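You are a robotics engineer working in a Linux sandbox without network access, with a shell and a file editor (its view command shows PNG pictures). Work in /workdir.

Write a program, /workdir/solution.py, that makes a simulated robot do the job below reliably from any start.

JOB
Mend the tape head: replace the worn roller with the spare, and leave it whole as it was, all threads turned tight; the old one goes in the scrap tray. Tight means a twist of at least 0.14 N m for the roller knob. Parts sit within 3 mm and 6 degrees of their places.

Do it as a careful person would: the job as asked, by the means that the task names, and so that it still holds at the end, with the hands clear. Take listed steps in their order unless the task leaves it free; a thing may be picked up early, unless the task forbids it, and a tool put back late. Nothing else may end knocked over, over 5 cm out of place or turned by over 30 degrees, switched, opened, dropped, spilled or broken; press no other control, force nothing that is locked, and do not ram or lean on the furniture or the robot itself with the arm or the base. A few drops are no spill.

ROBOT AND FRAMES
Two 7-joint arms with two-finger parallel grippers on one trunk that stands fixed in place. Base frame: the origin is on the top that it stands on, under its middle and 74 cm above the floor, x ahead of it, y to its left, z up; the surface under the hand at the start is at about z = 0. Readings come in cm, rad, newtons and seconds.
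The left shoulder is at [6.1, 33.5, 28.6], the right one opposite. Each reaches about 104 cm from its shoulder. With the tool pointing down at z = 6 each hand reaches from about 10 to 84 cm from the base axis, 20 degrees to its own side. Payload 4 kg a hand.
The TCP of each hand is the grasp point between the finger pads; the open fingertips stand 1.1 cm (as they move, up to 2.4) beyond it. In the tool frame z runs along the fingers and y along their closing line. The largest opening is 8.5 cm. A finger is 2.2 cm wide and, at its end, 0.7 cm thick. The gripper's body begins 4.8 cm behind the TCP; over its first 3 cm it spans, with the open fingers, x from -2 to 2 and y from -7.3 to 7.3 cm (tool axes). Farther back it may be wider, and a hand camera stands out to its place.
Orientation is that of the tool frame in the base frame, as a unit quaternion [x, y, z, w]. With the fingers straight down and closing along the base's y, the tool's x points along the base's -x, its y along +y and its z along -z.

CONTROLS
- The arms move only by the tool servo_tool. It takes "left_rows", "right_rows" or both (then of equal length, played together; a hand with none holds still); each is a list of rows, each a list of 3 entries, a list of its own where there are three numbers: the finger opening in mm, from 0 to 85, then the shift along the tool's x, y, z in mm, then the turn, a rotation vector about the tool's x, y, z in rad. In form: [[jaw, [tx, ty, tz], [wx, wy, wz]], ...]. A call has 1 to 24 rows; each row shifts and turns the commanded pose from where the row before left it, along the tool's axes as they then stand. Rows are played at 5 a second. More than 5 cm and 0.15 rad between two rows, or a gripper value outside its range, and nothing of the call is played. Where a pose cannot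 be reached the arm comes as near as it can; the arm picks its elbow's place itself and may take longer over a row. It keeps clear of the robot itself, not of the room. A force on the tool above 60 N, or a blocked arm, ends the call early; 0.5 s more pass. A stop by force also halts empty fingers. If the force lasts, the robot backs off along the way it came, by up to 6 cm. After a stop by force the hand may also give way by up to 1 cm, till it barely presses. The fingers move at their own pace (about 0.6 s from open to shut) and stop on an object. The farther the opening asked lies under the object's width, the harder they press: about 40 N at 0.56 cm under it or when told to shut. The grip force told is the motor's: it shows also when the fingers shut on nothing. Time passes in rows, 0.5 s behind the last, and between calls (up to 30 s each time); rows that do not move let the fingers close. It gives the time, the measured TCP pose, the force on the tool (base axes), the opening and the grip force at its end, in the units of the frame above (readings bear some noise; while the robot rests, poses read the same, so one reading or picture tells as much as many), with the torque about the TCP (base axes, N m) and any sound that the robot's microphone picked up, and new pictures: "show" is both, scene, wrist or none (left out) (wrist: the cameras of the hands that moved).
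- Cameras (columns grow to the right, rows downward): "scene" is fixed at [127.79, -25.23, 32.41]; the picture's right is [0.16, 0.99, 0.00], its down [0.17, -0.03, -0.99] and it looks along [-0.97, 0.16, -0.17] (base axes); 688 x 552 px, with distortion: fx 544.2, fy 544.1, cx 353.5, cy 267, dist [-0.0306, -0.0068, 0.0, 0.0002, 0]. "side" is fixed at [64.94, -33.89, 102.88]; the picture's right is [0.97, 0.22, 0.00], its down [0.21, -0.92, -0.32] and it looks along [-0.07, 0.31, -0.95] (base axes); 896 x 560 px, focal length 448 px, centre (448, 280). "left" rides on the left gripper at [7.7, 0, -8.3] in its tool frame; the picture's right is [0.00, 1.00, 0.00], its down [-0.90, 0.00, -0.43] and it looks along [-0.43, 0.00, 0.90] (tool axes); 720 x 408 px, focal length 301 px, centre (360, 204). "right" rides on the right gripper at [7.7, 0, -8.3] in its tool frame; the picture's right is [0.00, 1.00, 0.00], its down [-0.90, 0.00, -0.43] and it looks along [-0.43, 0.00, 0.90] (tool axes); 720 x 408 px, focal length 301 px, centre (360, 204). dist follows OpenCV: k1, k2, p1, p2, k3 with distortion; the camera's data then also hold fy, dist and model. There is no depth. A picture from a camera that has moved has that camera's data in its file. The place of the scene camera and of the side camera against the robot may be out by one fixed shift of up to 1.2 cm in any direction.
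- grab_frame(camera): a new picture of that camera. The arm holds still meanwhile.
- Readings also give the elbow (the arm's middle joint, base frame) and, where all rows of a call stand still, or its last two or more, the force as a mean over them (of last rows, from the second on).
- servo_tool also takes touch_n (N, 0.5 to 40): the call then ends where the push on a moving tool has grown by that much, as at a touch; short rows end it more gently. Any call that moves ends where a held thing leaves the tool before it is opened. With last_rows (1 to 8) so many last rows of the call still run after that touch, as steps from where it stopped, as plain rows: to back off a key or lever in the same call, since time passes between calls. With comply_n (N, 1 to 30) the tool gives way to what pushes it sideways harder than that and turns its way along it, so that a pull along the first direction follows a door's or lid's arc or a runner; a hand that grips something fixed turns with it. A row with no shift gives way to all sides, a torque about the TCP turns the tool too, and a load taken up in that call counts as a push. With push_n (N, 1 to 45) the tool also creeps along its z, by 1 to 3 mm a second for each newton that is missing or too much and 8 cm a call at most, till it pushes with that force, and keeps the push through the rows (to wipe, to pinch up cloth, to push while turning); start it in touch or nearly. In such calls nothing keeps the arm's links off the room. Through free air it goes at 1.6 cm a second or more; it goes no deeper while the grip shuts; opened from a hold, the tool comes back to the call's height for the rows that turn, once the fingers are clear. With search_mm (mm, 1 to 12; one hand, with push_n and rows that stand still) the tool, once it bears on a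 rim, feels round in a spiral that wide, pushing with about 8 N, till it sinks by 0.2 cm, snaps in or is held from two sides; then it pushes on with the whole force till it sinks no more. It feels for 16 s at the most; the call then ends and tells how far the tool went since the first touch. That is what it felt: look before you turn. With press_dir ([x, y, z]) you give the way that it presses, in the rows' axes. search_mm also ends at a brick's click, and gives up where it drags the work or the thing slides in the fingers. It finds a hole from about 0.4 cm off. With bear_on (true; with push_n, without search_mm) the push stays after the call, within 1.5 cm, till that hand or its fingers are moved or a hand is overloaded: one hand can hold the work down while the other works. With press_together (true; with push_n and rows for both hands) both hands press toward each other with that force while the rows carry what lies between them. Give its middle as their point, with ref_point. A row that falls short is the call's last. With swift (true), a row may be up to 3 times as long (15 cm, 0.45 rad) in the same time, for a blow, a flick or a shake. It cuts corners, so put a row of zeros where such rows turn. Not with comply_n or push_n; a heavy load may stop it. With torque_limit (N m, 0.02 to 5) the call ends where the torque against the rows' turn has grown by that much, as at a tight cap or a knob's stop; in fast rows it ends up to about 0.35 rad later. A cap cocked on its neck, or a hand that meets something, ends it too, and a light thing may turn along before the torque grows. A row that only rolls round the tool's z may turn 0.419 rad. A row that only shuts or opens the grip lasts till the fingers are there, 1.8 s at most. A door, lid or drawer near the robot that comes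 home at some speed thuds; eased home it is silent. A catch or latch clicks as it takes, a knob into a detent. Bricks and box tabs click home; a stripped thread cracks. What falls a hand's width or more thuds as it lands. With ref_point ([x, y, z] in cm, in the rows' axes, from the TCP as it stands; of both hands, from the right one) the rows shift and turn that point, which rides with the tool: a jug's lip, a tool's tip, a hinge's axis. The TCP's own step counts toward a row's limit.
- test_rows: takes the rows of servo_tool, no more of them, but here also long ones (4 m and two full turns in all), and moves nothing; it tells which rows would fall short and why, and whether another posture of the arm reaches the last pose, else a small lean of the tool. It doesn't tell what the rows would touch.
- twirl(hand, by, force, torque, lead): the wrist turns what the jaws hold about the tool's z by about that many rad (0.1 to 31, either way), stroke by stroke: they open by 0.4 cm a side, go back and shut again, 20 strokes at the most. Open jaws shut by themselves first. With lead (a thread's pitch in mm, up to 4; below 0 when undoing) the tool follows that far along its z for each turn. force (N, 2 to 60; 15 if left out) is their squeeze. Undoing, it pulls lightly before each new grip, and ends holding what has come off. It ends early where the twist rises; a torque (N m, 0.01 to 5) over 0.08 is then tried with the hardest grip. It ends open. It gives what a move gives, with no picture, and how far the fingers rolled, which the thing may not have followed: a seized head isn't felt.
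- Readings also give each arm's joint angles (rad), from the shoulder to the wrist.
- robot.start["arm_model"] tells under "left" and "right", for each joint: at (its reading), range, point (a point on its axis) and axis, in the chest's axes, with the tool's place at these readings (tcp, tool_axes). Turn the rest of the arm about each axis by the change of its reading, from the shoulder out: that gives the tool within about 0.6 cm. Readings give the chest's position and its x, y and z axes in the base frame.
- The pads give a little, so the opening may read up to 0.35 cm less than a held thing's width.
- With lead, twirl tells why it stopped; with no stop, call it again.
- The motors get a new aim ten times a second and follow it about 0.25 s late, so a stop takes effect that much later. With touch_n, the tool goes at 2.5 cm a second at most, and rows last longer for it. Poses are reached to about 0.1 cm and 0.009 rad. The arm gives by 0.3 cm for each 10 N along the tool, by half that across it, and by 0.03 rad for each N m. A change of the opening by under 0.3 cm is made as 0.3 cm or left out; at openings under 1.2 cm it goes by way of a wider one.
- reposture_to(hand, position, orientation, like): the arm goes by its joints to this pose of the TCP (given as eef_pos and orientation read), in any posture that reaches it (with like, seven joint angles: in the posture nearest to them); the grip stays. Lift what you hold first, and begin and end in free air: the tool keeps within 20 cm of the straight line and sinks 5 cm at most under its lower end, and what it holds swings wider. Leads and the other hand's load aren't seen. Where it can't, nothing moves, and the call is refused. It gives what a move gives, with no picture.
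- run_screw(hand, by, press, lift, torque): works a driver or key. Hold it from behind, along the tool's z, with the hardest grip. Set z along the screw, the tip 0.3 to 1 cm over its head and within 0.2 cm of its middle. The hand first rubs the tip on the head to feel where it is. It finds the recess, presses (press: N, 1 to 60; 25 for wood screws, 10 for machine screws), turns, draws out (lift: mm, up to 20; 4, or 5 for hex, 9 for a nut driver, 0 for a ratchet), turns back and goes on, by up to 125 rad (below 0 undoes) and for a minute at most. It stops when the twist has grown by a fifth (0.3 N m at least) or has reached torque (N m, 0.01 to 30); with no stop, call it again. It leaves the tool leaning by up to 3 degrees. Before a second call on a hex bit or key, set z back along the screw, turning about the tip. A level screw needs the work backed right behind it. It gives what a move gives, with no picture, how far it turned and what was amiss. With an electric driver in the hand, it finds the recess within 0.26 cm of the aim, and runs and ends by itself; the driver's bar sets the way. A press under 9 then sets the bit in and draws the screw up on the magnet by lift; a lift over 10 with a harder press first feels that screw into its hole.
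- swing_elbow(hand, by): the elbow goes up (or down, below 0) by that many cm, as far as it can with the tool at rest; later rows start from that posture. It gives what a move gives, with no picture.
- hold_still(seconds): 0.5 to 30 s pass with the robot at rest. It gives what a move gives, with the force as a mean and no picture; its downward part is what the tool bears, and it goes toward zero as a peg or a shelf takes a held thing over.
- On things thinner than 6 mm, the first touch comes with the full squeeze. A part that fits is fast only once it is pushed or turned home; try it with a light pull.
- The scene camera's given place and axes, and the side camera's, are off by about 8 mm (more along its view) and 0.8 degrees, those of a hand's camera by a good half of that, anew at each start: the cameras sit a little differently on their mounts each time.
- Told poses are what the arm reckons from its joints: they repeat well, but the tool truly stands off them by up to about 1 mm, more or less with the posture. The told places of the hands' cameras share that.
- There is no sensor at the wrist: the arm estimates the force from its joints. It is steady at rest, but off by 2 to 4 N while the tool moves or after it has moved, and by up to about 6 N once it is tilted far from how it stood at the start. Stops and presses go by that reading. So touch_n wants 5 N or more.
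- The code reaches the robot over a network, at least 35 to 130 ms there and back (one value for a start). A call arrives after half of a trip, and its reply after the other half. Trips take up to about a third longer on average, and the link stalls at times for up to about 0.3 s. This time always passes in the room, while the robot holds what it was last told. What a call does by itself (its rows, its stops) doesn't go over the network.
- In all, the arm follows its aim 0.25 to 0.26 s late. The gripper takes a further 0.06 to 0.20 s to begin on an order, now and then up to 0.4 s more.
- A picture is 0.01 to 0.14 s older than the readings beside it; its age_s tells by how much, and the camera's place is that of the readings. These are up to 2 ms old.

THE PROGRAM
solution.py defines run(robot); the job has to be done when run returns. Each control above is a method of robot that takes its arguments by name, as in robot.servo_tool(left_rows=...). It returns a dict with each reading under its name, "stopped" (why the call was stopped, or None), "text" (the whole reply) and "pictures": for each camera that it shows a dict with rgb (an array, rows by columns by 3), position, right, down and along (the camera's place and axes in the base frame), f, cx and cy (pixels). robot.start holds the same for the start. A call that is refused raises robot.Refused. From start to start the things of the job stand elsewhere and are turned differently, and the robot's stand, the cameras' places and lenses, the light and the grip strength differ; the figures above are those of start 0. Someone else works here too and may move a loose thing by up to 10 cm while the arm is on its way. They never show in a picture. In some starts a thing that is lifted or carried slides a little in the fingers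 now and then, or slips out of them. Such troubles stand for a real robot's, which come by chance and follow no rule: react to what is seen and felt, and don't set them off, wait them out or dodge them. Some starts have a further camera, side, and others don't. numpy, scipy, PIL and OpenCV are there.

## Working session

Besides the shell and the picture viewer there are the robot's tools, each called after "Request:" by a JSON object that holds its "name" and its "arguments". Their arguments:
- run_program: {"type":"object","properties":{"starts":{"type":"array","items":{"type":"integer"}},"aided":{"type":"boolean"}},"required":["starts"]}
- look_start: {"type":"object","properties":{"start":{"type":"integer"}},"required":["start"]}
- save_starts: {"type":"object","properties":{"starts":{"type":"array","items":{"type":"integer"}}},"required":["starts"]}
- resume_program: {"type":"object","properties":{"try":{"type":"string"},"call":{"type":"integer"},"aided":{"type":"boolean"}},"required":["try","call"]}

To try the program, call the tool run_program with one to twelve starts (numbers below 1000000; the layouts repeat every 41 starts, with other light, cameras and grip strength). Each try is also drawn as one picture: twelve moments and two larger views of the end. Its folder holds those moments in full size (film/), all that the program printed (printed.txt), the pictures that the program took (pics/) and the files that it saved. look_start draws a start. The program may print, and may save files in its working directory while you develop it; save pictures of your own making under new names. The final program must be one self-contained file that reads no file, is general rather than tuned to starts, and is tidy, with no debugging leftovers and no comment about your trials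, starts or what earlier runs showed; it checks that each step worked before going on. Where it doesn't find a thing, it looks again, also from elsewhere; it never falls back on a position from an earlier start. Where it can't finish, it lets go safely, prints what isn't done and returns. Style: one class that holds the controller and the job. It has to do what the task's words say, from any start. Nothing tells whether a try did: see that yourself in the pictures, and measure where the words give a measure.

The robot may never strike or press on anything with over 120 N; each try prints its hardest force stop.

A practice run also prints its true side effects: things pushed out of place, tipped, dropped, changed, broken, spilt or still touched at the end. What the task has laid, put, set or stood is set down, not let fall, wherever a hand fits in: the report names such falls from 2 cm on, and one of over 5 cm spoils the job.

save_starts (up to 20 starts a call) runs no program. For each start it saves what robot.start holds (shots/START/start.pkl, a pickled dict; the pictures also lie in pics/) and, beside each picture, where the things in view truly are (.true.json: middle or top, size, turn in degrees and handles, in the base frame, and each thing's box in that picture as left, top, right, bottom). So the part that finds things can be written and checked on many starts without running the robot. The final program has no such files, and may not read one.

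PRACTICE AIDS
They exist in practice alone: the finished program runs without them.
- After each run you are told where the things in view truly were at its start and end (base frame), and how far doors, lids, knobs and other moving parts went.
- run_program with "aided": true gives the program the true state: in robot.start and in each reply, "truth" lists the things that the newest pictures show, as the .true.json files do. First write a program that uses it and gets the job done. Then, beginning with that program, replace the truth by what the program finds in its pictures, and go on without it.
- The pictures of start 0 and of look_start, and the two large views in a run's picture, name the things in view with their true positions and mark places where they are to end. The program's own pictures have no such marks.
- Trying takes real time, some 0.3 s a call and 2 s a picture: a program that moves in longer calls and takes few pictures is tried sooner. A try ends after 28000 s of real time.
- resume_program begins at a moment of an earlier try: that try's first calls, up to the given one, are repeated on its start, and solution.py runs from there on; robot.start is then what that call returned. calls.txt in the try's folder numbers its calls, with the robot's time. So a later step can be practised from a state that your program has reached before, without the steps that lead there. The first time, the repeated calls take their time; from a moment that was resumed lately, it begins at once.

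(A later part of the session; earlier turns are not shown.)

```bash
cd /workdir && sed -n 1,420p main.py
```

```text
"""Mends a tape head: the worn roller goes to the scrap tray and the spare takes its place.

Lengths are in cm and angles in rad. Everything is found with the hand cameras.
"""
from contextlib import suppress
from itertools import permutations, product
from types import SimpleNamespace

import cv2
import numpy as np
from scipy.ndimage import gaussian_filter1d
from scipy.optimize import least_squares
from scipy.spatial.transform import Rotation

UP = np.array([0.0, 0.0, 1.0])
AROUND = np.linspace(0, 2 * np.pi, 48, endpoint=False)

# The loose parts. A part's pose is the centre of its top and its axis. "grip" is the TCP's height
# over the top, "rings" the radii of the bright rings on its top and, if that differs, its foot, and
# "blend" the mix of red, green and blue in which they stand out. The coloured "body" reaches that
# far down and looks the same either way up; "outline" gives its circles as (depth, radius).
ROLLER_RIM = 1.97
ROLLER = dict(width=4.0, length=5.0, grip=-1.5, rings=(0.872,), blend=(0, 0, 1),
              body=5.0, outline=((0.15, ROLLER_RIM), (4.85, ROLLER_RIM)))
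PARTS = {
    "knob": SimpleNamespace(width=2.85, length=1.7, grip=0.9, rings=(0.555, 0.86), blend=(1, -0.5, 0),
                            body=1.15, outline=((0, 1.1), (0.12, 1.43), (1.03, 1.43), (1.15, 1.1))),
    "spare": SimpleNamespace(**ROLLER),
    "worn roller": SimpleNamespace(**ROLLER),
}
ORANGE_BLEND = (0.3, 1, -1.3)
TRAY_LENGTH, TRAY_WIDTH, TRAY_RIM, TRAY_FLOOR = 15.0, 11.0, 3.0, 0.4
LEAFLET_HEIGHT = 27.0

# The tape head, from the worn roller's axle: x toward the wiping roller, y toward the plate.
ROLLER_SPACING = 17.0
SEAT, STUD_TOP, KNOB_TOP = 1.8, 7.7, 8.6
PITCH_MM = 1.0
TIGHT, TWIST_DOUBT = 0.14, 0.18
RED_ARMS = ((2.3, 4.6, 1.8), (14.7, 4.6, 1.8))
PLATE, HUB = (8.5, 5.0, 0.0), (8.5, 11.8, 8.0)
# Obstacles are upright cylinders: (x, y, radius, height).
HEAD_BODY = ((17, 0, 1.6, 8.6), (-1, 7.8, 0.8, 7.5), (18, 7.8, 0.8, 7.5), (8.5, 13.5, 4.7, 9.3),
             (3.6, 7.3, 1.2, 2.6), (13.4, 7.3, 1.2, 2.6), (0.3, 0.6, 1.5, 1.8), (1.8, 3.6, 1.6, 1.8),
             (15.2, 3.6, 1.6, 1.8), (-0.5, 6, 4.5, 0.8), (5.5, 6, 4, 0.8), (11.5, 6, 4, 0.8),
             (17.5, 6, 4.5, 0.8))
TRUNK = ((6, 33, 5.5, 35), (6, -33, 5.5, 35), (0, 0, 5, 10), (3.5, 0, 3, 10), (-2.5, 0, 4, 100))

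# The arm. Fingers and hand are spheres (x, y, z, radius) in the tool frame; a finger's y counts
# from its pad, and its last sphere is the room that it closes through.
UPPER_ARM, FOREARM, STRETCH, WRIST, FINGERTIPS = 42.1, 31.4, 72.8, 31.0, 2.3
FINGER = ((0.55, 0.35, 1.5, 0.6), (-0.55, 0.35, 1.5, 0.6), (0.5, 0.6, 0.0, 0.8), (-0.5, 0.6, 0.0, 0.8),
          (0, 1.3, -1.8, 1.5), (0, 2.1, -4.0, 1.8), (0, -0.6, 1.5, 0.6))
HAND = ((0, 4.6, -6.8, 2.0), (0, -4.6, -6.8, 2.0), (0, 0, -7, 2.3), (0, 0, -11.5, 4.0), (7.2, 0, -10, 2.8),
        (0, 0, -17, 4.8), (0, 0, -21, 5.4), (0, 0, -25, 5.8), (0, 0, -31, 5.8))
TURNS = np.linspace(-2.2, 2.2, 45)
LEANS = np.linspace(-0.7, 1.4, 22)
OPEN_MM, PLAY_MM = 85.0, 16.0
ROOM, SLIDE = 1.8, 1.4

# Places to look from: (reach from the shoulder, bearing toward the other arm, lean).
LOOKOUTS = ((36, 0.75, -0.1), (41, 0.28, 0.0), (41, 0.28, 0.7), (55, 0.5, 0.7))
DETOURS = ((42, 0.7), (42, 0.0), (60, 0.4))
HIGH, HOVER, LOW = 42.0, 14.0, 8.0
CELLS = np.stack(np.meshgrid(np.arange(-15.0, 125), np.arange(-70.0, 70), indexing="ij"), -1)


class TapeHeadRepair:
    """The controller and the job. A step that goes wrong raises RuntimeError and is tried again."""

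    def __init__(self, robot):
        self.robot = robot
        self.reading = robot.start
        self.hand = "right"
        self.jaw = OPEN_MM
        self.held = None
        self.mount_error = {"left": np.zeros(6), "right": np.zeros(6)}
        self.span = {name: part.width for name, part in PARTS.items()}
        self.places = {}
        self.fixtures = list(TRUNK)
        self.dead_ends = []
        self.mat = self.axle = self.wiper = self.tray = None

    # ---------------------------------------------------------------- the job

    def run(self):
        steps = (("find the tape head, the spare and the tray", self.survey),
                 ("measure the tape head", self.measure_head),
                 ("unscrew the knob", self.unscrew_knob),
                 ("set the knob aside", self.park_knob),
                 ("put the worn roller in the tray", self.scrap_worn_roller),
                 ("fit the spare", self.fit_spare),
                 ("screw the knob tight", self.fit_knob))
        for index, (_, step) in enumerate(steps):
            if not self.attempt(step):
                print("Not done: " + "; ".join(text for text, _ in steps[index:]) + ".")
                break
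        else:
            print("The tape head is mended.")
        self.attempt(self.withdraw)

    def attempt(self, step, tries=12):
        for number in range(tries):
            try:
                if number:
                    self.back_off()
                step()
                return True
            except (RuntimeError, ValueError, cv2.error, self.robot.Refused) as trouble:
                print(f"{step.__name__}: {trouble}")
        return False

    def survey(self):
        """Looks the table over with both hands and picks the one that will do the work."""
        hands = ("left", "right")
        for self.hand in hands:
            self.move(self.level(self.pose()[0], HIGH))
        for self.hand in hands:
            self.unfold()
        views = []
        for turn in (0.0, 0.8, -0.8):
            for self.hand in hands:
                views += self.scan((turn,))
                self.travel(self.lookout(38, -0.95), 0.0, 0.0)
            head, self.tray = self.find_head(views), self.find_tray(views)
            spares = [place for view in views for place in self.sightings(view, "spare")]
            if head and self.tray and spares:
                break
        else:
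            raise RuntimeError("not everything is in view")
        self.axle, self.wiper = head
        self.places["spare"] = max(spares, key=lambda a: sum(np.linalg.norm(a - b) < 3 for b in spares))
        self.map_table(views)
        behind = self.on_head((ROLLER_SPACING / 2, 30, 0))
        self.hand = min(hands, key=lambda hand: np.linalg.norm(self.places["spare"] - self.shoulder(hand))
                        - np.linalg.norm(behind - self.shoulder(hand)))
        self.fixtures += [(*self.shoulder(hand)[:2], 7.5, 75) for hand in hands if hand != self.hand]

    def measure_head(self):
        """Finds the axle, and how the camera really sits on the hand, from several views of the knob."""
        sights = []
        for turn, height, shift in ((0, 21, 0), (1.5, 17, 3), (1.5, 12.5, 0), (0, 12.5, 0),
                                    (-1.5, 12.5, 0), (-1.5, 17, -3)):
            self.travel(self.level(self.axle + shift, height), turn, 0.0)
            view = self.look()
            ring = self.find_ring([view], "knob", self.level(self.axle, KNOB_TOP))
            if ring:
                sights.append((view, self.project(view, ring.top)))
                self.axle = self.level(self.cast(view, sights[-1][1], KNOB_TOP), 0)
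        if len(sights) < 4:
            raise RuntimeError("the knob is not seen well")

        def misfit(x):
            errors = [self.project(self.mounted(view, x[:6]), x[6:]) - pixel for view, pixel in sights]
            return np.r_[np.ravel(errors) / 0.5, x[:3] / 0.4, x[3:6] / 0.008, (x[8] - KNOB_TOP) / 0.05]

        fit = least_squares(misfit, np.r_[np.zeros(6), self.level(self.axle, KNOB_TOP)], loss="soft_l1")
        if np.abs(fit.fun[:2 * len(sights)]).mean() > 2:
            raise RuntimeError("the views of the knob disagree")
        self.mount_error[self.hand], self.axle = fit.x[:6], self.level(fit.x[6:], 0)
        self.hover(self.wiper)
        view = self.look()
        ring = self.find_ring([view], "knob", self.level(self.wiper, KNOB_TOP))
        if not ring:
            raise RuntimeError("the wiping roller is not seen")
        self.wiper = self.level(self.cast(view, self.project(view, ring.top), KNOB_TOP), 0)
        self.fixtures += [(*self.on_head((x, y, 0))[:2], radius, top) for x, y, radius, top in HEAD_BODY]
        self.places["knob"] = self.level(self.axle, KNOB_TOP - PARTS["knob"].length / 2)
        self.places["worn roller"] = self.axle

    def unscrew_knob(self):
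        for _ in range(6):
            self.straddle_knob()
            self.act("twirl", hand=self.hand, by=-13.0, lead=-PITCH_MM)
            if self.gap() < PARTS["knob"].width + 0.4:
                break
        else:
            raise RuntimeError("the knob does not come off")
        self.squeeze("knob")
        tcp = self.pose()[0]
        if self.move(tcp + 2.5 * UP, step=0.3, touch_n=10) and self.grips("knob"):
            raise RuntimeError("the knob is still on its thread")
        self.carry("knob", SimpleNamespace(top=self.pose()[0] - 0.5 * UP, axis=UP))

    def park_knob(self):
        if not self.holding():
            if np.linalg.norm((self.locate("knob").top - self.axle)[:2]) > 8:
                return
            self.pick("knob")
        self.set_aside()
        self.locate("knob")

    def scrap_worn_roller(self):
        name = "worn roller"
        self.locate_tray()
        if not self.holding():
            if self.places[name] is self.axle:
                self.pull_worn_roller()
            elif self.in_tray(self.locate(name)):
                return
            else:
                self.pick(name)
        self.carry_to(self.tray.centre + 3.5 * UP, LEANS)
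        tray = self.find_tray([self.look()])
        if tray and np.linalg.norm(tray.centre - self.tray.centre) > 3:
            self.locate_tray()
            self.carry_to(self.tray.centre + 3.5 * UP, LEANS)
        self.set_down(TRAY_FLOOR)
        self.locate_tray()
        if not self.in_tray(self.locate(name)):
            raise RuntimeError("the worn roller is not in the tray")

    def pull_worn_roller(self):
        """Draws the roller off its axle, with a lean of the hand that also reaches into the tray."""
        name, part = "worn roller", PARTS["worn roller"]
        top = self.level(self.axle, SEAT + part.length)
        place = top + part.grip * UP
        lean = self.stance(self.level(self.tray.centre, place[2])).lean
        stance = self.stance(place, self.opening(name), lean=lean, axle=False)
        self.reach(stance, self.opening(name))
        self.squeeze(name)
        if not self.grips(name):
            raise RuntimeError("the worn roller is not in the fingers")
        if self.move(place + 1.5 * UP, step=0.3, touch_n=12) and self.grips(name):
            raise RuntimeError("the worn roller is stuck")
        self.carry(name, SimpleNamespace(top=top + self.pose()[0] - place, axis=UP))
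        self.move(place + 8 * UP, step=0.8)

    def fit_spare(self):
        name, part = "spare", PARTS["spare"]
        if not self.holding() and self.by_axle(name) and self.seated(self.locate(name)):
            return
        self.fetch(name, 0.3)
        stance = self.stance(self.level(self.axle, SEAT + part.length + part.grip), self.opening(name),
                             lean=self.upright_lean(), axle=False, load=False)
        self.travel(stance.place + 10 * UP, stance.turn, stance.lean)
        self.align(STUD_TOP + 0.6)
        self.lower_to(SEAT - 0.3, 6)
        for _ in ("stud", "axle's shoulder"):
            if self.load_bottom() > STUD_TOP - 1.5:
                self.feel_in()
                self.lower_to(SEAT - 0.3, 6)
        for _ in range(3):
            if self.load_bottom() > SEAT + 0.4:
                self.lower_to(SEAT - 0.3, 14, comply_n=4)
            self.measure_load()
            if self.load_bottom() < SEAT + 1.0:
                break
            self.ease(name)
            self.squeeze(name)
        else:
            raise RuntimeError("the spare does not go on the axle")
        self.release()
        if not self.seated(self.locate(name)):
            raise RuntimeError("the spare is not seated")

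    def fit_knob(self):
        on_stud = not self.holding() and self.by_axle("knob") and self.on_axle(self.locate("knob"))
        if not (on_stud or self.start_thread(feel=False) or self.start_thread(feel=True)):
            raise RuntimeError("the thread has not caught")
        for _ in range(6):
            self.straddle_knob()
            if self.act("twirl", hand=self.hand, by=13.0, lead=PITCH_MM, torque=0.3):
                break
        twist = self.snug_knob()
        knob = self.locate("knob")
        if self.on_axle(knob) and knob.top[2] > KNOB_TOP + 0.45:
            self.unscrew_knob()
        if not self.on_axle(knob) or knob.top[2] > KNOB_TOP + 0.25:
            raise RuntimeError("the knob is not down on its seat")
        if twist < TIGHT:
            raise RuntimeError("the knob is not tight")
        print(f"The knob held a twist of at least {twist:.2f} N m.")

    def start_thread(self, feel):
        """Sets the knob on the stud and turns it; tells by a light pull whether the thread has caught."""
        self.fetch("knob", 0.1)
        self.travel(self.level(self.axle, 13.0), 1.5, 0.0)
        self.align(STUD_TOP + 0.4)
        self.lower_to(STUD_TOP - 1.0, 5)
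        if feel:
            self.feel_in()
        self.play([0.2] * 15, push_n=4)
        tcp = self.pose()[0]
        self.move(tcp + 0.8 * UP, step=0.1, touch_n=8)
        self.check_load()
        if self.pose()[0][2] > tcp[2] + 0.35:
            self.move(tcp + 2.5 * UP)
            return False
        self.set_jaw(self.opening("knob"))
        self.held, self.places["knob"] = None, self.level(self.axle, KNOB_TOP - PARTS["knob"].length / 2)
        return True

    def snug_knob(self):
        """Turns the knob against its stop in small steps; returns the twist that it bore, less the reading's doubt."""
        self.straddle_knob()
        self.squeeze("knob")
        twists, borne = [], 0.0
        while len(twists) < 30 and borne < 2 * TIGHT and self.grips("knob"):
            self.play([0.03])
            twists.append(self.reading[self.hand + "_torque"][2])
            borne = max(borne, *(np.mean(last) - TWIST_DOUBT / np.sqrt(len(last))
                                 for last in (twists[-2:], twists[-4:])))
        self.set_jaw(self.opening("knob"))
        return borne

    def straddle_knob(self):
        """Brings the open fingers round the knob on the axle."""
        place = self.level(self.axle, KNOB_TOP + PARTS["knob"].grip)
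        if np.linalg.norm(self.pose()[0] - place) > 1.5:
            stance = SimpleNamespace(place=place, turn=0.0, lean=0.0)
            self.reach(stance, self.opening("knob"))
        self.set_jaw(self.opening("knob"))
        self.follow(self.way(place, 0.0, 0.0))
        self.settle(place, self.attitude(place, 0.0, 0.0))

    def withdraw(self):
        """Leaves the hand empty and clear of the work."""
        if self.holding() and not self.attempt(self.set_aside, tries=3) and self.holding():
            self.lower_to(-4.0, 6)
            self.release()
        self.back_off()
        self.travel(self.lookout(41, 0.0), 0.0, 0.0)

    def by_axle(self, name):
        return np.linalg.norm((self.places[name] - self.axle)[:2]) < 4

    def on_axle(self, pose):
        return np.linalg.norm((pose.top - self.axle)[:2]) < 0.35 and pose.axis[2] > np.cos(0.15)

    def seated(self, pose):
        return self.on_axle(pose) and abs(pose.top[2] - PARTS["spare"].length - SEAT) < 0.3

    def in_tray(self, pose):
        offset = np.abs((self.middle("worn roller", pose) - self.tray.centre) @ self.tray.axes)
        return offset[0] < TRAY_LENGTH / 2 - 1 and offset[1] < TRAY_WIDTH / 2 - 1 and offset[2] < 3.5

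    # ---------------------------------------------------------------- picking up and setting down

    def fetch(self, name, most_lean):
        """Takes a part so that it is upright while the hand leans by no more than most_lean."""
        for _ in range(6):
            if not self.holding():
                self.pick(name)
            if self.measure_load() and -self.held.axis[2] >= np.cos(most_lean) and not self.rides_high():
                return
            self.set_aside()
        raise RuntimeError(f"the {name} cannot be taken upright")

    def pick(self, name):
        """Takes a loose part, standing or fallen, and looks again on the way in case it has moved."""
        for _ in range(5):
            pose = self.locate(name)
            stance, self.span[name] = self.grasp_stance(name, pose)
            axes = self.attitude(stance.place, stance.turn, stance.lean)
            self.set_jaw(stance.opening)
            self.travel(stance.place + 6 * UP, stance.turn, stance.lean)
            if self.has_moved(name, pose):
                continue
            if self.move(stance.place, step=0.5, touch_n=8):
                self.dead_ends.append((stance.place, axes))
            else:
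                self.settle(stance.place, axes)
                if not self.has_moved(name, pose):
                    return self.lift(name, pose)
            self.move(stance.place + 6 * UP)
        raise RuntimeError(f"the fingers do not get round the {name}")

    def lift(self, name, pose):
        """Closes gently, so that the part centres itself, and squeezes once it is off the table."""
        tcp = self.pose()[0]
        self.set_jaw(10 * self.span[name] + 5)
        self.ease(name)
        by_tray = np.linalg.norm(tcp - self.tray.centre) < TRAY_LENGTH
        if self.gap() > self.span[name] + (0.1 if by_tray else 1.0):
            self.dead_ends.append(self.pose())
            raise RuntimeError(f"the fingers close on more than the {name}")
        self.carry(name, pose)
        self.move(tcp + 0.6 * UP, step=0.3)
        self.squeeze(name)
        self.move(tcp + 3 * UP, step=1.0)
        self.check_load()

    def grasp_stance(self, name, pose):
        """The best stance at a part, and the span gripped. A fallen part is taken so that a lean can right it."""
        part = PARTS[name]
        place = pose.top - pose.axis * part.body / 2
        tip = np.arccos(np.clip(pose.axis[2], -1, 1))
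        heading = np.arctan2(pose.axis[1], pose.axis[0]) - self.bearing(place)
        ahead, left, back, right = self.wrap(heading + AROUND[::12])
        # A grasp is (what speaks against it, shift along the axis, turns, lean, depth, span).
        by_ends = (1.5, (part.body - part.length) / 2, (left, right), 0.0, 1.0, part.length)
        if tip < 0.2:
            place = pose.top + part.grip * UP
            grasps = [(0, 0, TURNS, 0.0, 0.0, part.width), (1.5, 0, TURNS, 0.0, 1.3, part.width)]
        elif tip > np.pi - 0.2:
            grasps = [(0, 0, TURNS, -0.6, 1.0, part.width)]
        elif name == "knob":
            grasps = [(0, 0, (ahead,), max(-tip, -0.6), 1.0, part.width),
                      (0, 0, (back,), min(tip, 1.0), 1.0, part.width), by_ends]
        else:
            grasps = [(abs(shift) / 2, shift, (ahead, back), lean, 1.0, part.width)
                      for shift in (0, 1.6, -1.6) for lean in ((-0.6, 1.0) if name == "spare" else (0.0,))]
            grasps.append(by_ends)
        options = []
        for (against, shift, turns, lean, depth, span), play in product(grasps, (PLAY_MM, PLAY_MM / 2)):
            stance = self.stance(place + shift * pose.axis, 10 * span + play, turns, lean=lean, depth=depth,
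                                 ignore=name, axle=not self.on_axle(pose), needed=False)
            if stance.room > -0.6:
                options.append((stance.score - against - (PLAY_MM - play) / 10, stance, span))
        if not options:
            raise RuntimeError(f"the hand cannot get to the {name}")
        return max(options, key=lambda option: option[0])[1:]

    def has_moved(self, name, pose):
        """Whether the mat shows well inside the part's outline."""
        points = self.outline(name, pose.top, pose.axis)
        inward = points.mean(0) - points
        points += 0.6 * inward / np.linalg.norm(inward, axis=1, keepdims=True)
        return self.sample(self.look(), "mat", points).mean() > 0.05
```

Request:
{"name": "run_program", "arguments": {"starts": [301,344,387,430,473,516,559,602,645,688,731,774]}}

```text
start 301: the program ran to its end; ended at 644 s after 214 calls; force stops 0; side effects: none; picture: runs/032_start301/film.png
truly, at the start (base frame, cm): spare middle [68.6, 6.1, 2.5], turned -130.0 degrees; wiping roller middle [68.5, -9.0, 4.3], turned 0.0 degrees; roller knob middle [51.5, -9.0, 7.8], turned 0.0 degrees; roller knob middle [68.5, -9.0, 7.8], turned 0.0 degrees; worn roller middle [51.5, -9.0, 4.3], turned 0.0 degrees; scrap tray top [26.5, -6.1, 0.4], turned 24.0 degrees; tape head leaflet middle [59.4, 25.5, 13.3], turned -12.0 degrees; scrap tray middle [26.5, -6.1, 1.5], turned 24.0 degrees
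truly, at the end (base frame, cm): spare middle [51.5, -8.9, 4.3], turned -99.0 degrees; wiping roller middle [68.5, -9.0, 4.3], turned 0.0 degrees; roller knob middle [51.5, -9.0, 7.8], turned -52.0 degrees; roller knob middle [68.5, -9.0, 7.8], turned 0.0 degrees; worn roller middle [26.1, -5.9, 2.9], turned 37.0 degrees; scrap tray top [26.5, -6.1, 0.4], turned 24.0 degrees
The knob held a twist of at least 0.30 N m.
The tape head is mended.

start 344: the program ran to its end; ended at 663 s after 238 calls; force stops 0; side effects: none; picture: runs/032_start344/film.png
truly, at the start (base frame, cm): spare middle [85.0, -1.7, 2.5], turned 40.0 degrees; wiping roller middle [68.5, -9.0, 4.3], turned 0.0 degrees; roller knob middle [51.5, -9.0, 7.8], turned 0.0 degrees; roller knob middle [68.5, -9.0, 7.8], turned 0.0 degrees; worn roller middle [51.5, -9.0, 4.3], turned 0.0 degrees; scrap tray top [37.4, -7.8, 0.4], turned -17.0 degrees; tape head leaflet middle [51.2, 18.8, 13.3], turned 12.0 degrees; scrap tray middle [37.4, -7.8, 1.5], turned -17.0 degrees
truly, at the end (base frame, cm): spare middle [51.5, -9.0, 4.3], turned 42.0 degrees; wiping roller middle [68.5, -9.0, 4.3], turned 0.0 degrees; roller knob middle [51.5, -9.0, 7.8], turned -52.0 degrees; roller knob middle [68.5, -9.0, 7.8], turned 0.0 degrees; worn roller middle [36.9, -8.0, 2.9], turned 12.0 degrees; scrap tray top [37.4, -7.8, 0.4], turned -17.0 degrees
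The knob held a twist of at least 0.34 N m.
The tape head is mended.

start 387: the program ran to its end; ended at 674 s after 235 calls; force stops 0; side effects: none; picture: runs/032_start387/film.png
truly, at the start (base frame, cm): spare middle [84.7, -8.0, 2.5], turned -19.0 degrees; wiping roller middle [68.5, -9.0, 4.3], turned 0.0 degrees; roller knob middle [51.5, -9.0, 7.8], turned 0.0 degrees; roller knob middle [68.5, -9.0, 7.8], turned 0.0 degrees; worn roller middle [51.5, -9.0, 4.3], turned 0.0 degrees; scrap tray top [32.5, 8.0, 0.4], turned -11.0 degrees; scrap tray middle [32.5, 8.0, 1.5], turned -11.0 degrees; tape head leaflet middle [71.1, 18.0, 13.3], turned -8.0 degrees
truly, at the end (base frame, cm): spare middle [51.6, -9.0, 4.3], turned -10.0 degrees; wiping roller middle [68.5, -9.0, 4.3], turned 0.0 degrees; roller knob middle [51.5, -9.0, 7.8], turned -52.0 degrees; roller knob middle [68.5, -9.0, 7.8], turned 0.0 degrees; worn roller middle [32.1, 8.1, 2.9], turned 30.0 degrees; scrap tray top [32.5, 8.0, 0.4], turned -11.0 degrees
The knob held a twist of at least 0.29 N m.
The tape head is mended.

start 430: the program ran to its end; ended at 620 s after 203 calls; force stops 0; side effects: none; picture: runs/032_start430/film.png
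truly, at the start (base frame, cm): spare middle [53.2, -0.1, 2.5], turned 133.0 degrees; wiping roller middle [54.8, 13.8, 4.3], turned 45.0 degrees; roller knob middle [42.8, 1.8, 7.8], turned 45.0 degrees; roller knob middle [54.8, 13.8, 7.8], turned 45.0 degrees; worn roller middle [42.8, 1.8, 4.3], turned 45.0 degrees; scrap tray top [38.1, -10.8, 0.4], turned 58.0 degrees; scrap tray middle [38.1, -10.8, 1.5], turned 58.0 degrees; tape head leaflet middle [34.5, 32.2, 13.3], turned 45.0 degrees
truly, at the end (base frame, cm): spare middle [42.9, 1.8, 4.3], turned 135.0 degrees; wiping roller middle [54.8, 13.8, 4.3], turned 45.0 degrees; roller knob middle [42.8, 1.8, 7.8], turned -6.0 degrees; roller knob middle [54.8, 13.8, 7.8], turned 45.0 degrees; worn roller middle [38.2, -11.0, 2.9], turned 25.0 degrees; scrap tray top [38.1, -10.8, 0.4], turned 58.0 degrees
The knob held a twist of at least 0.29 N m.
The tape head is mended.

start 473: the program ran to its end; ended at 633 s after 215 calls; force stops 0; side effects: none; picture: runs/032_start473/film.png
truly, at the start (base frame, cm): spare middle [63.6, -14.3, 2.5], turned -116.0 degrees; wiping roller middle [73.5, -9.0, 4.3], turned 0.0 degrees; roller knob middle [56.5, -9.0, 7.8], turned 0.0 degrees; roller knob middle [73.5, -9.0, 7.8], turned 0.0 degrees; worn roller middle [56.5, -9.0, 4.3], turned 0.0 degrees; scrap tray top [34.6, -11.6, 0.4], turned 39.0 degrees; tape head leaflet middle [56.7, 23.9, 13.3], turned -17.0 degrees; scrap tray middle [34.6, -11.6, 1.5], turned 39.0 degrees
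truly, at the end (base frame, cm): spare middle [56.5, -9.0, 4.3], turned -109.0 degrees; wiping roller middle [73.5, -9.0, 4.3], turned 0.0 degrees; roller knob middle [56.5, -9.0, 7.8], turned -75.0 degrees; roller knob middle [73.5, -9.0, 7.8], turned 0.0 degrees; worn roller middle [34.0, -12.1, 2.9], turned -28.0 degrees; scrap tray top [34.6, -11.6, 0.4], turned 39.0 degrees
The knob held a twist of at least 0.35 N m.
The tape head is mended.

start 516: the program ran to its end; ended at 662 s after 237 calls; force stops 0; side effects: none; picture: runs/032_start516/film.png
truly, at the start (base frame, cm): spare middle [45.4, 10.0, 2.5], turned -85.0 degrees; wiping roller middle [51.5, 9.0, 4.3], turned -180.0 degrees; roller knob middle [68.5, 9.0, 7.8], turned 180.0 degrees; roller knob middle [51.5, 9.0, 7.8], turned 180.0 degrees; worn roller middle [68.5, 9.0, 4.3], turned 180.0 degrees; scrap tray top [89.9, 3.2, 0.4], turned 149.0 degrees; tape head leaflet middle [72.6, -22.8, 13.3], turned -175.0 degrees
truly, at the end (base frame, cm): spare middle [68.5, 9.0, 4.3], turned -75.0 degrees; wiping roller middle [51.5, 9.0, 4.3], turned -180.0 degrees; roller knob middle [68.5, 9.0, 7.8], turned 30.0 degrees; roller knob middle [51.5, 9.0, 7.8], turned 180.0 degrees; worn roller middle [90.1, 2.9, 2.9], turned -151.0 degrees; scrap tray top [89.9, 3.2, 0.4], turned 149.0 degrees
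The knob held a twist of at least 0.37 N m.
The tape head is mended.

start 559: the program ran to its end; ended at 636 s after 232 calls; force stops 0; side effects: none; picture: runs/032_start559/film.png
truly, at the start (base frame, cm): spare middle [74.4, -17.0, 2.5], turned -80.0 degrees; wiping roller middle [63.5, -14.0, 4.3], turned 0.0 degrees; roller knob middle [46.5, -14.0, 7.8], turned 0.0 degrees; roller knob middle [63.5, -14.0, 7.8], turned 0.0 degrees; worn roller middle [46.5, -14.0, 4.3], turned 0.0 degrees; scrap tray top [23.6, -17.5, 0.4], turned -27.0 degrees; tape head leaflet middle [68.0, 17.8, 13.3], turned 7.0 degrees; scrap tray middle [23.6, -17.5, 1.5], turned -27.0 degrees
truly, at the end (base frame, cm): spare middle [46.5, -13.9, 4.3], turned -49.0 degrees; wiping roller middle [63.5, -14.0, 4.3], turned 0.0 degrees; roller knob middle [46.5, -14.0, 7.8], turned -54.0 degrees; roller knob middle [63.5, -14.0, 7.8], turned 0.0 degrees; worn roller middle [23.0, -18.1, 2.9], turned 10.0 degrees; scrap tray top [23.6, -17.5, 0.4], turned -27.0 degrees
The knob held a twist of at least 0.37 N m.
The tape head is mended.

start 602: the program ran to its end; ended at 813 s after 364 calls; force stops 0; side effects: none; picture: runs/032_start602/film.png
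truly, at the start (base frame, cm): spare middle [80.8, -5.4, 2.5], turned 99.0 degrees; wiping roller middle [68.5, -9.0, 4.3], turned 0.0 degrees; roller knob middle [51.5, -9.0, 7.8], turned 0.0 degrees; roller knob middle [68.5, -9.0, 7.8], turned 0.0 degrees; worn roller middle [51.5, -9.0, 4.3], turned 0.0 degrees; scrap tray top [38.2, -7.7, 0.4], turned 22.0 degrees; tape head leaflet middle [60.9, 24.5, 13.3], turned 16.0 degrees; scrap tray middle [38.2, -7.7, 1.5], turned 22.0 degrees
truly, at the end (base frame, cm): spare middle [51.6, -9.0, 4.3], turned -98.0 degrees; wiping roller middle [68.5, -9.0, 4.3], turned 0.0 degrees; roller knob middle [51.5, -9.0, 7.8], turned -52.0 degrees; roller knob middle [68.5, -9.0, 7.8], turned 0.0 degrees; worn roller middle [38.1, -7.9, 2.9], turned 33.0 degrees; scrap tray top [38.2, -7.7, 0.4], turned 22.0 degrees
fit_spare: stopped in row 10 (right hand): the held thing left the tool; the commanded pose is now the measured one
fit_spare: stopped in row 13 (right hand): the held thing left the tool; the commanded pose is now the measured one
fit_spare: stopped in row 7 (right hand): the held thing left the tool; the commanded pose is now the measured one
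fit_spare: stopped in row 24 (right hand): the held thing left the tool; the commanded pose is now the measured one
The knob held a twist of at least 0.32 N m.
The tape head is mended.

start 645: the program ran to its end; ended at 683 s after 239 calls; force stops 0; side effects: none; picture: runs/032_start645/film.png
truly, at the start (base frame, cm): spare middle [73.9, 6.0, 2.5], turned 30.0 degrees; wiping roller middle [68.5, -9.0, 4.3], turned 0.0 degrees; roller knob middle [51.5, -9.0, 7.8], turned 0.0 degrees; roller knob middle [68.5, -9.0, 7.8], turned 0.0 degrees; worn roller middle [51.5, -9.0, 4.3], turned 0.0 degrees; tape head leaflet middle [63.9, 28.4, 13.3], turned -9.0 degrees; scrap tray middle [27.4, 2.3, 1.5], turned 35.0 degrees
truly, at the end (base frame, cm): spare middle [51.5, -8.9, 4.3], turned 29.0 degrees; wiping roller middle [68.5, -9.0, 4.3], turned 0.0 degrees; roller knob middle [51.5, -9.0, 7.8], turned -52.0 degrees; roller knob middle [68.5, -9.0, 7.8], turned 0.0 degrees; worn roller middle [27.0, 1.8, 2.9], turned 52.0 degrees; scrap tray top [27.4, 2.3, 0.4], turned 35.0 degrees
The knob held a twist of at least 0.30 N m.
The tape head is mended.

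start 688: the program ran to its end; ended at 650 s after 245 calls; force stops 0; side effects: none; picture: runs/032_start688/film.png
truly, at the start (base frame, cm): spare middle [76.2, -5.8, 2.5], turned 72.0 degrees; wiping roller middle [63.5, -9.0, 4.3], turned 0.0 degrees; roller knob middle [46.5, -9.0, 7.8], turned 0.0 degrees; roller knob middle [63.5, -9.0, 7.8], turned 0.0 degrees; worn roller middle [46.5, -9.0, 4.3], turned 0.0 degrees; scrap tray top [33.5, -11.2, 0.4], turned 33.0 degrees; tape head leaflet middle [64.8, 20.8, 13.3], turned -15.0 degrees; scrap tray middle [33.5, -11.2, 1.5], turned 33.0 degrees
truly, at the end (base frame, cm): spare middle [46.5, -9.0, 4.3], turned 81.0 degrees; wiping roller middle [63.5, -9.0, 4.3], turned 0.0 degrees; roller knob middle [46.5, -9.0, 7.8], turned -49.0 degrees; roller knob middle [63.5, -9.0, 7.8], turned 0.0 degrees; worn roller middle [32.9, -11.2, 2.9], turned 43.0 degrees; scrap tray top [33.5, -11.2, 0.4], turned 33.0 degrees
The knob held a twist of at least 0.30 N m.
The tape head is mended.

start 731: the program ran to its end; ended at 670 s after 254 calls; force stops 0; side effects: none; picture: runs/032_start731/film.png
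truly, at the start (base frame, cm): spare middle [86.4, -3.5, 2.5], turned 115.0 degrees; wiping roller middle [68.5, -9.0, 4.3], turned 0.0 degrees; roller knob middle [51.5, -9.0, 7.8], turned 0.0 degrees; roller knob middle [68.5, -9.0, 7.8], turned 0.0 degrees; worn roller middle [51.5, -9.0, 4.3], turned 0.0 degrees; scrap tray top [36.6, -6.2, 0.4], turned 33.0 degrees; tape head leaflet middle [60.5, 28.6, 13.3], turned 8.0 degrees; scrap tray middle [36.6, -6.2, 1.5], turned 33.0 degrees
truly, at the end (base frame, cm): spare middle [51.5, -8.9, 4.3], turned 123.0 degrees; wiping roller middle [68.5, -9.0, 4.3], turned 0.0 degrees; roller knob middle [51.5, -9.0, 7.8], turned -52.0 degrees; roller knob middle [68.5, -9.0, 7.8], turned 0.0 degrees; worn roller middle [36.8, -6.0, 2.9], turned 42.0 degrees; scrap tray top [36.6, -6.2, 0.4], turned 33.0 degrees
The knob held a twist of at least 0.33 N m.
The tape head is mended.

start 774: the program ran to its end; ended at 731 s after 291 calls; force stops 0; side effects: none; picture: runs/032_start774/film.png
truly, at the start (base frame, cm): spare middle [9.7, -15.8, 2.5], turned -144.0 degrees; wiping roller middle [21.0, -8.5, 4.3], turned -90.0 degrees; roller knob middle [21.0, 8.5, 7.8], turned -90.0 degrees; roller knob middle [21.0, -8.5, 7.8], turned -90.0 degrees; worn roller middle [21.0, 8.5, 4.3], turned -90.0 degrees; scrap tray top [20.5, 27.6, 0.4], turned -86.0 degrees; tape head leaflet middle [53.9, 13.0, 13.3], turned -106.0 degrees; scrap tray middle [20.5, 27.6, 1.5], turned -86.0 degrees
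truly, at the end (base frame, cm): spare middle [21.0, 8.5, 4.3], turned -135.0 degrees; wiping roller middle [21.0, -8.5, 4.3], turned -90.0 degrees; roller knob middle [21.0, 8.5, 7.8], turned -131.0 degrees; roller knob middle [21.0, -8.5, 7.8], turned -90.0 degrees; worn roller middle [20.0, 27.1, 2.9], turned -112.0 degrees; scrap tray top [20.5, 27.6, 0.4], turned -86.0 degrees
The knob held a twist of at least 0.29 N m.
The tape head is mended.
```

View /workdir/runs/032_start602/film.png

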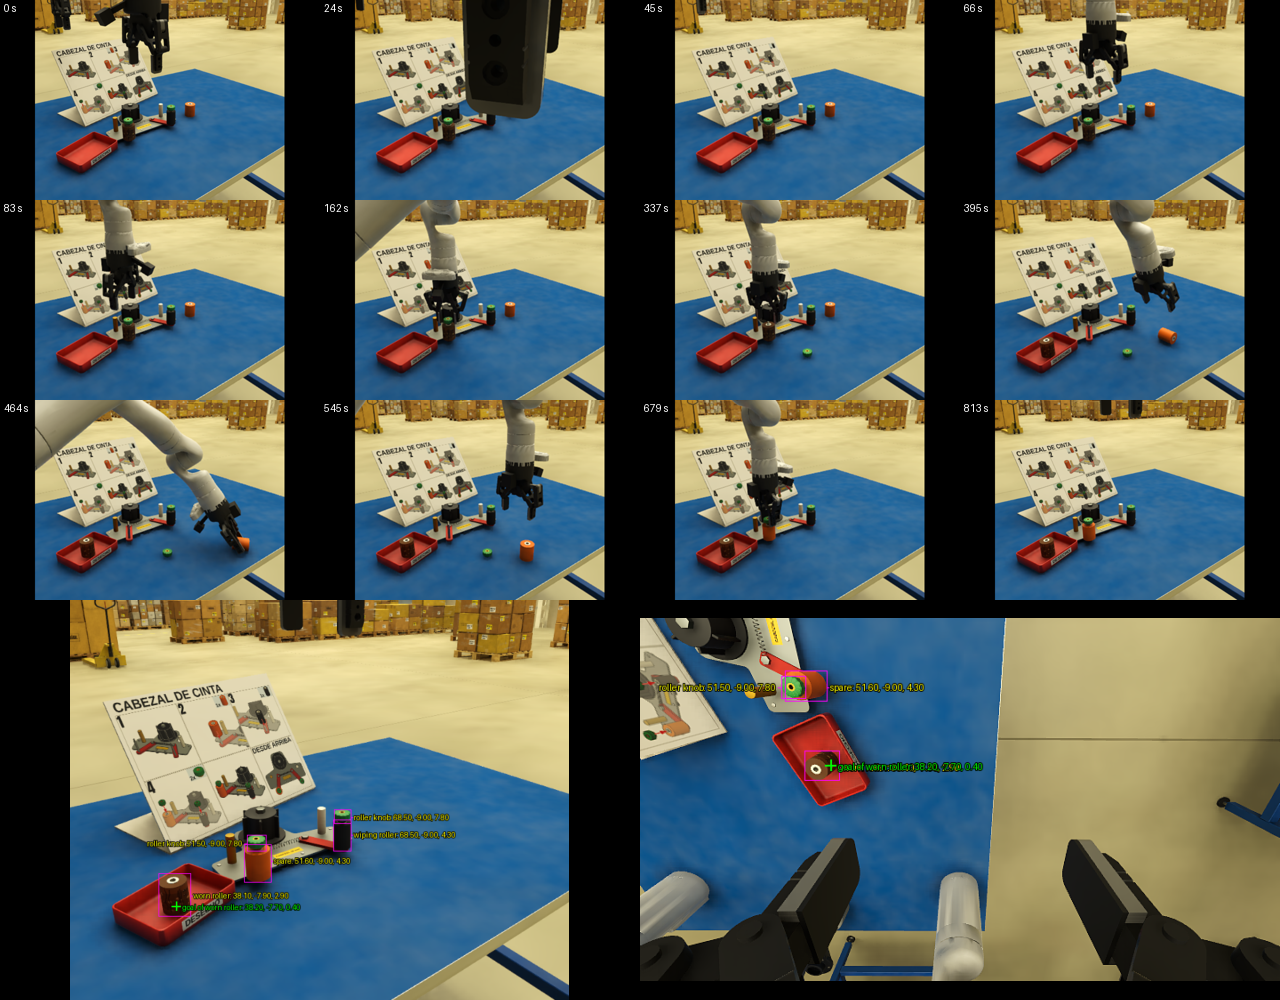

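View /workdir/runs/032_start774/film.png

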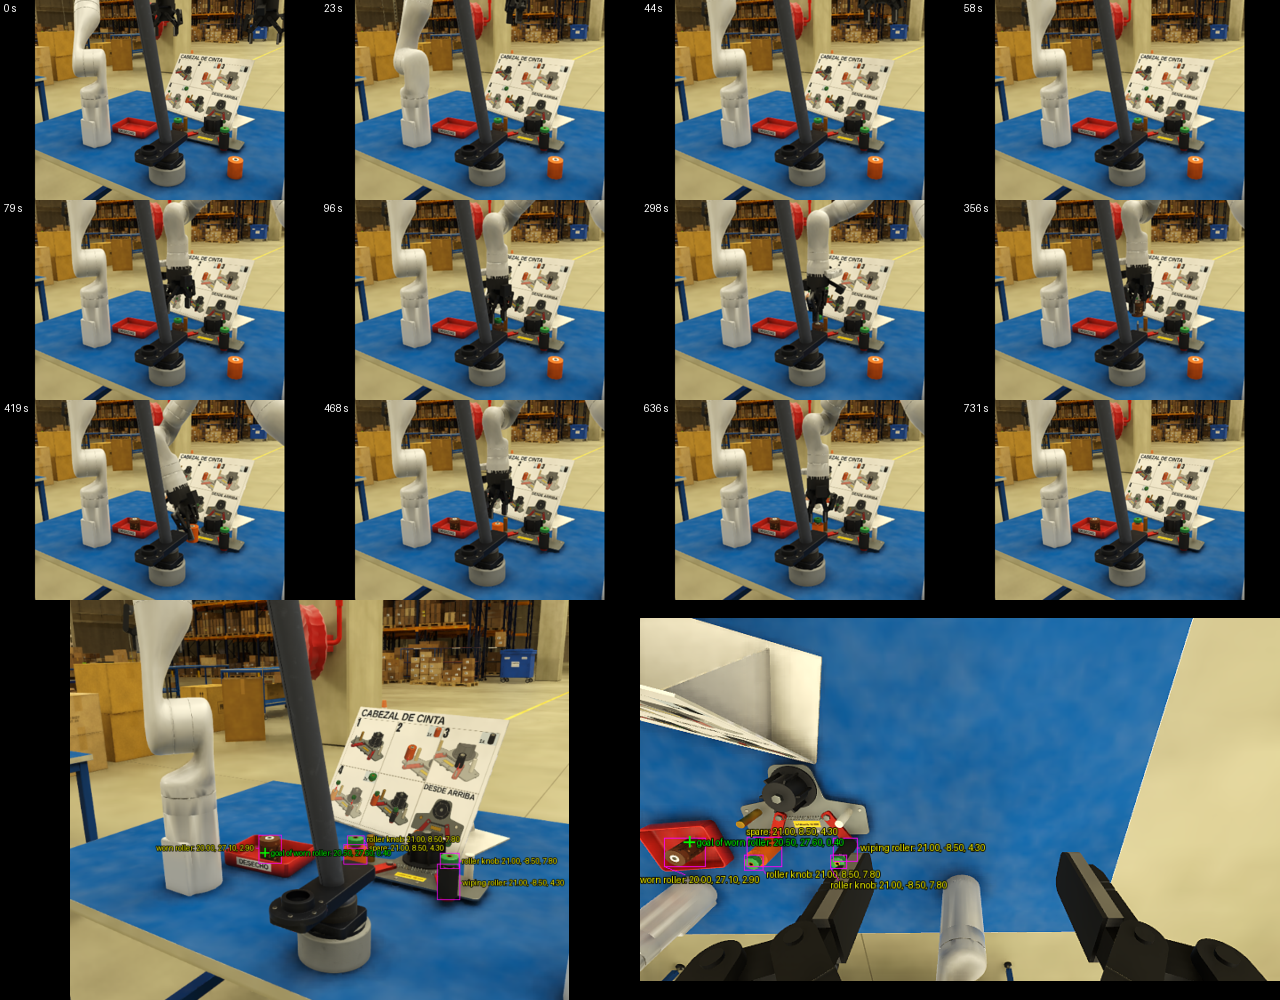

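```bash
cd /workdir && ls runs/032_start602 && grep -n "left the tool\|thud" runs/032_start602/calls.txt | cut -c1-260; sed -n 1,3p runs/032_start602/calls.txt | cut -c1-300; grep -c . runs/032_start602/calls.txt; for d in runs/032_*; do echo $d $(grep -ci "thud" $d/calls.txt) $(grep -ci "stopped" $d/calls.txt); done
```

```text
calls.txt
film
film.png
pics
printed.txt
solution.py
1 1.2 s servo_tool
2 2.6 s servo_tool
3 10.8 s reposture_to
364
runs/032_start301 0 0
runs/032_start344 0 0
runs/032_start387 0 0
runs/032_start430 0 0
runs/032_start473 0 0
runs/032_start516 0 0
runs/032_start559 0 0
runs/032_start602 0 0
runs/032_start645 0 0
runs/032_start688 0 0
runs/032_start731 0 0
runs/032_start774 0 0
```

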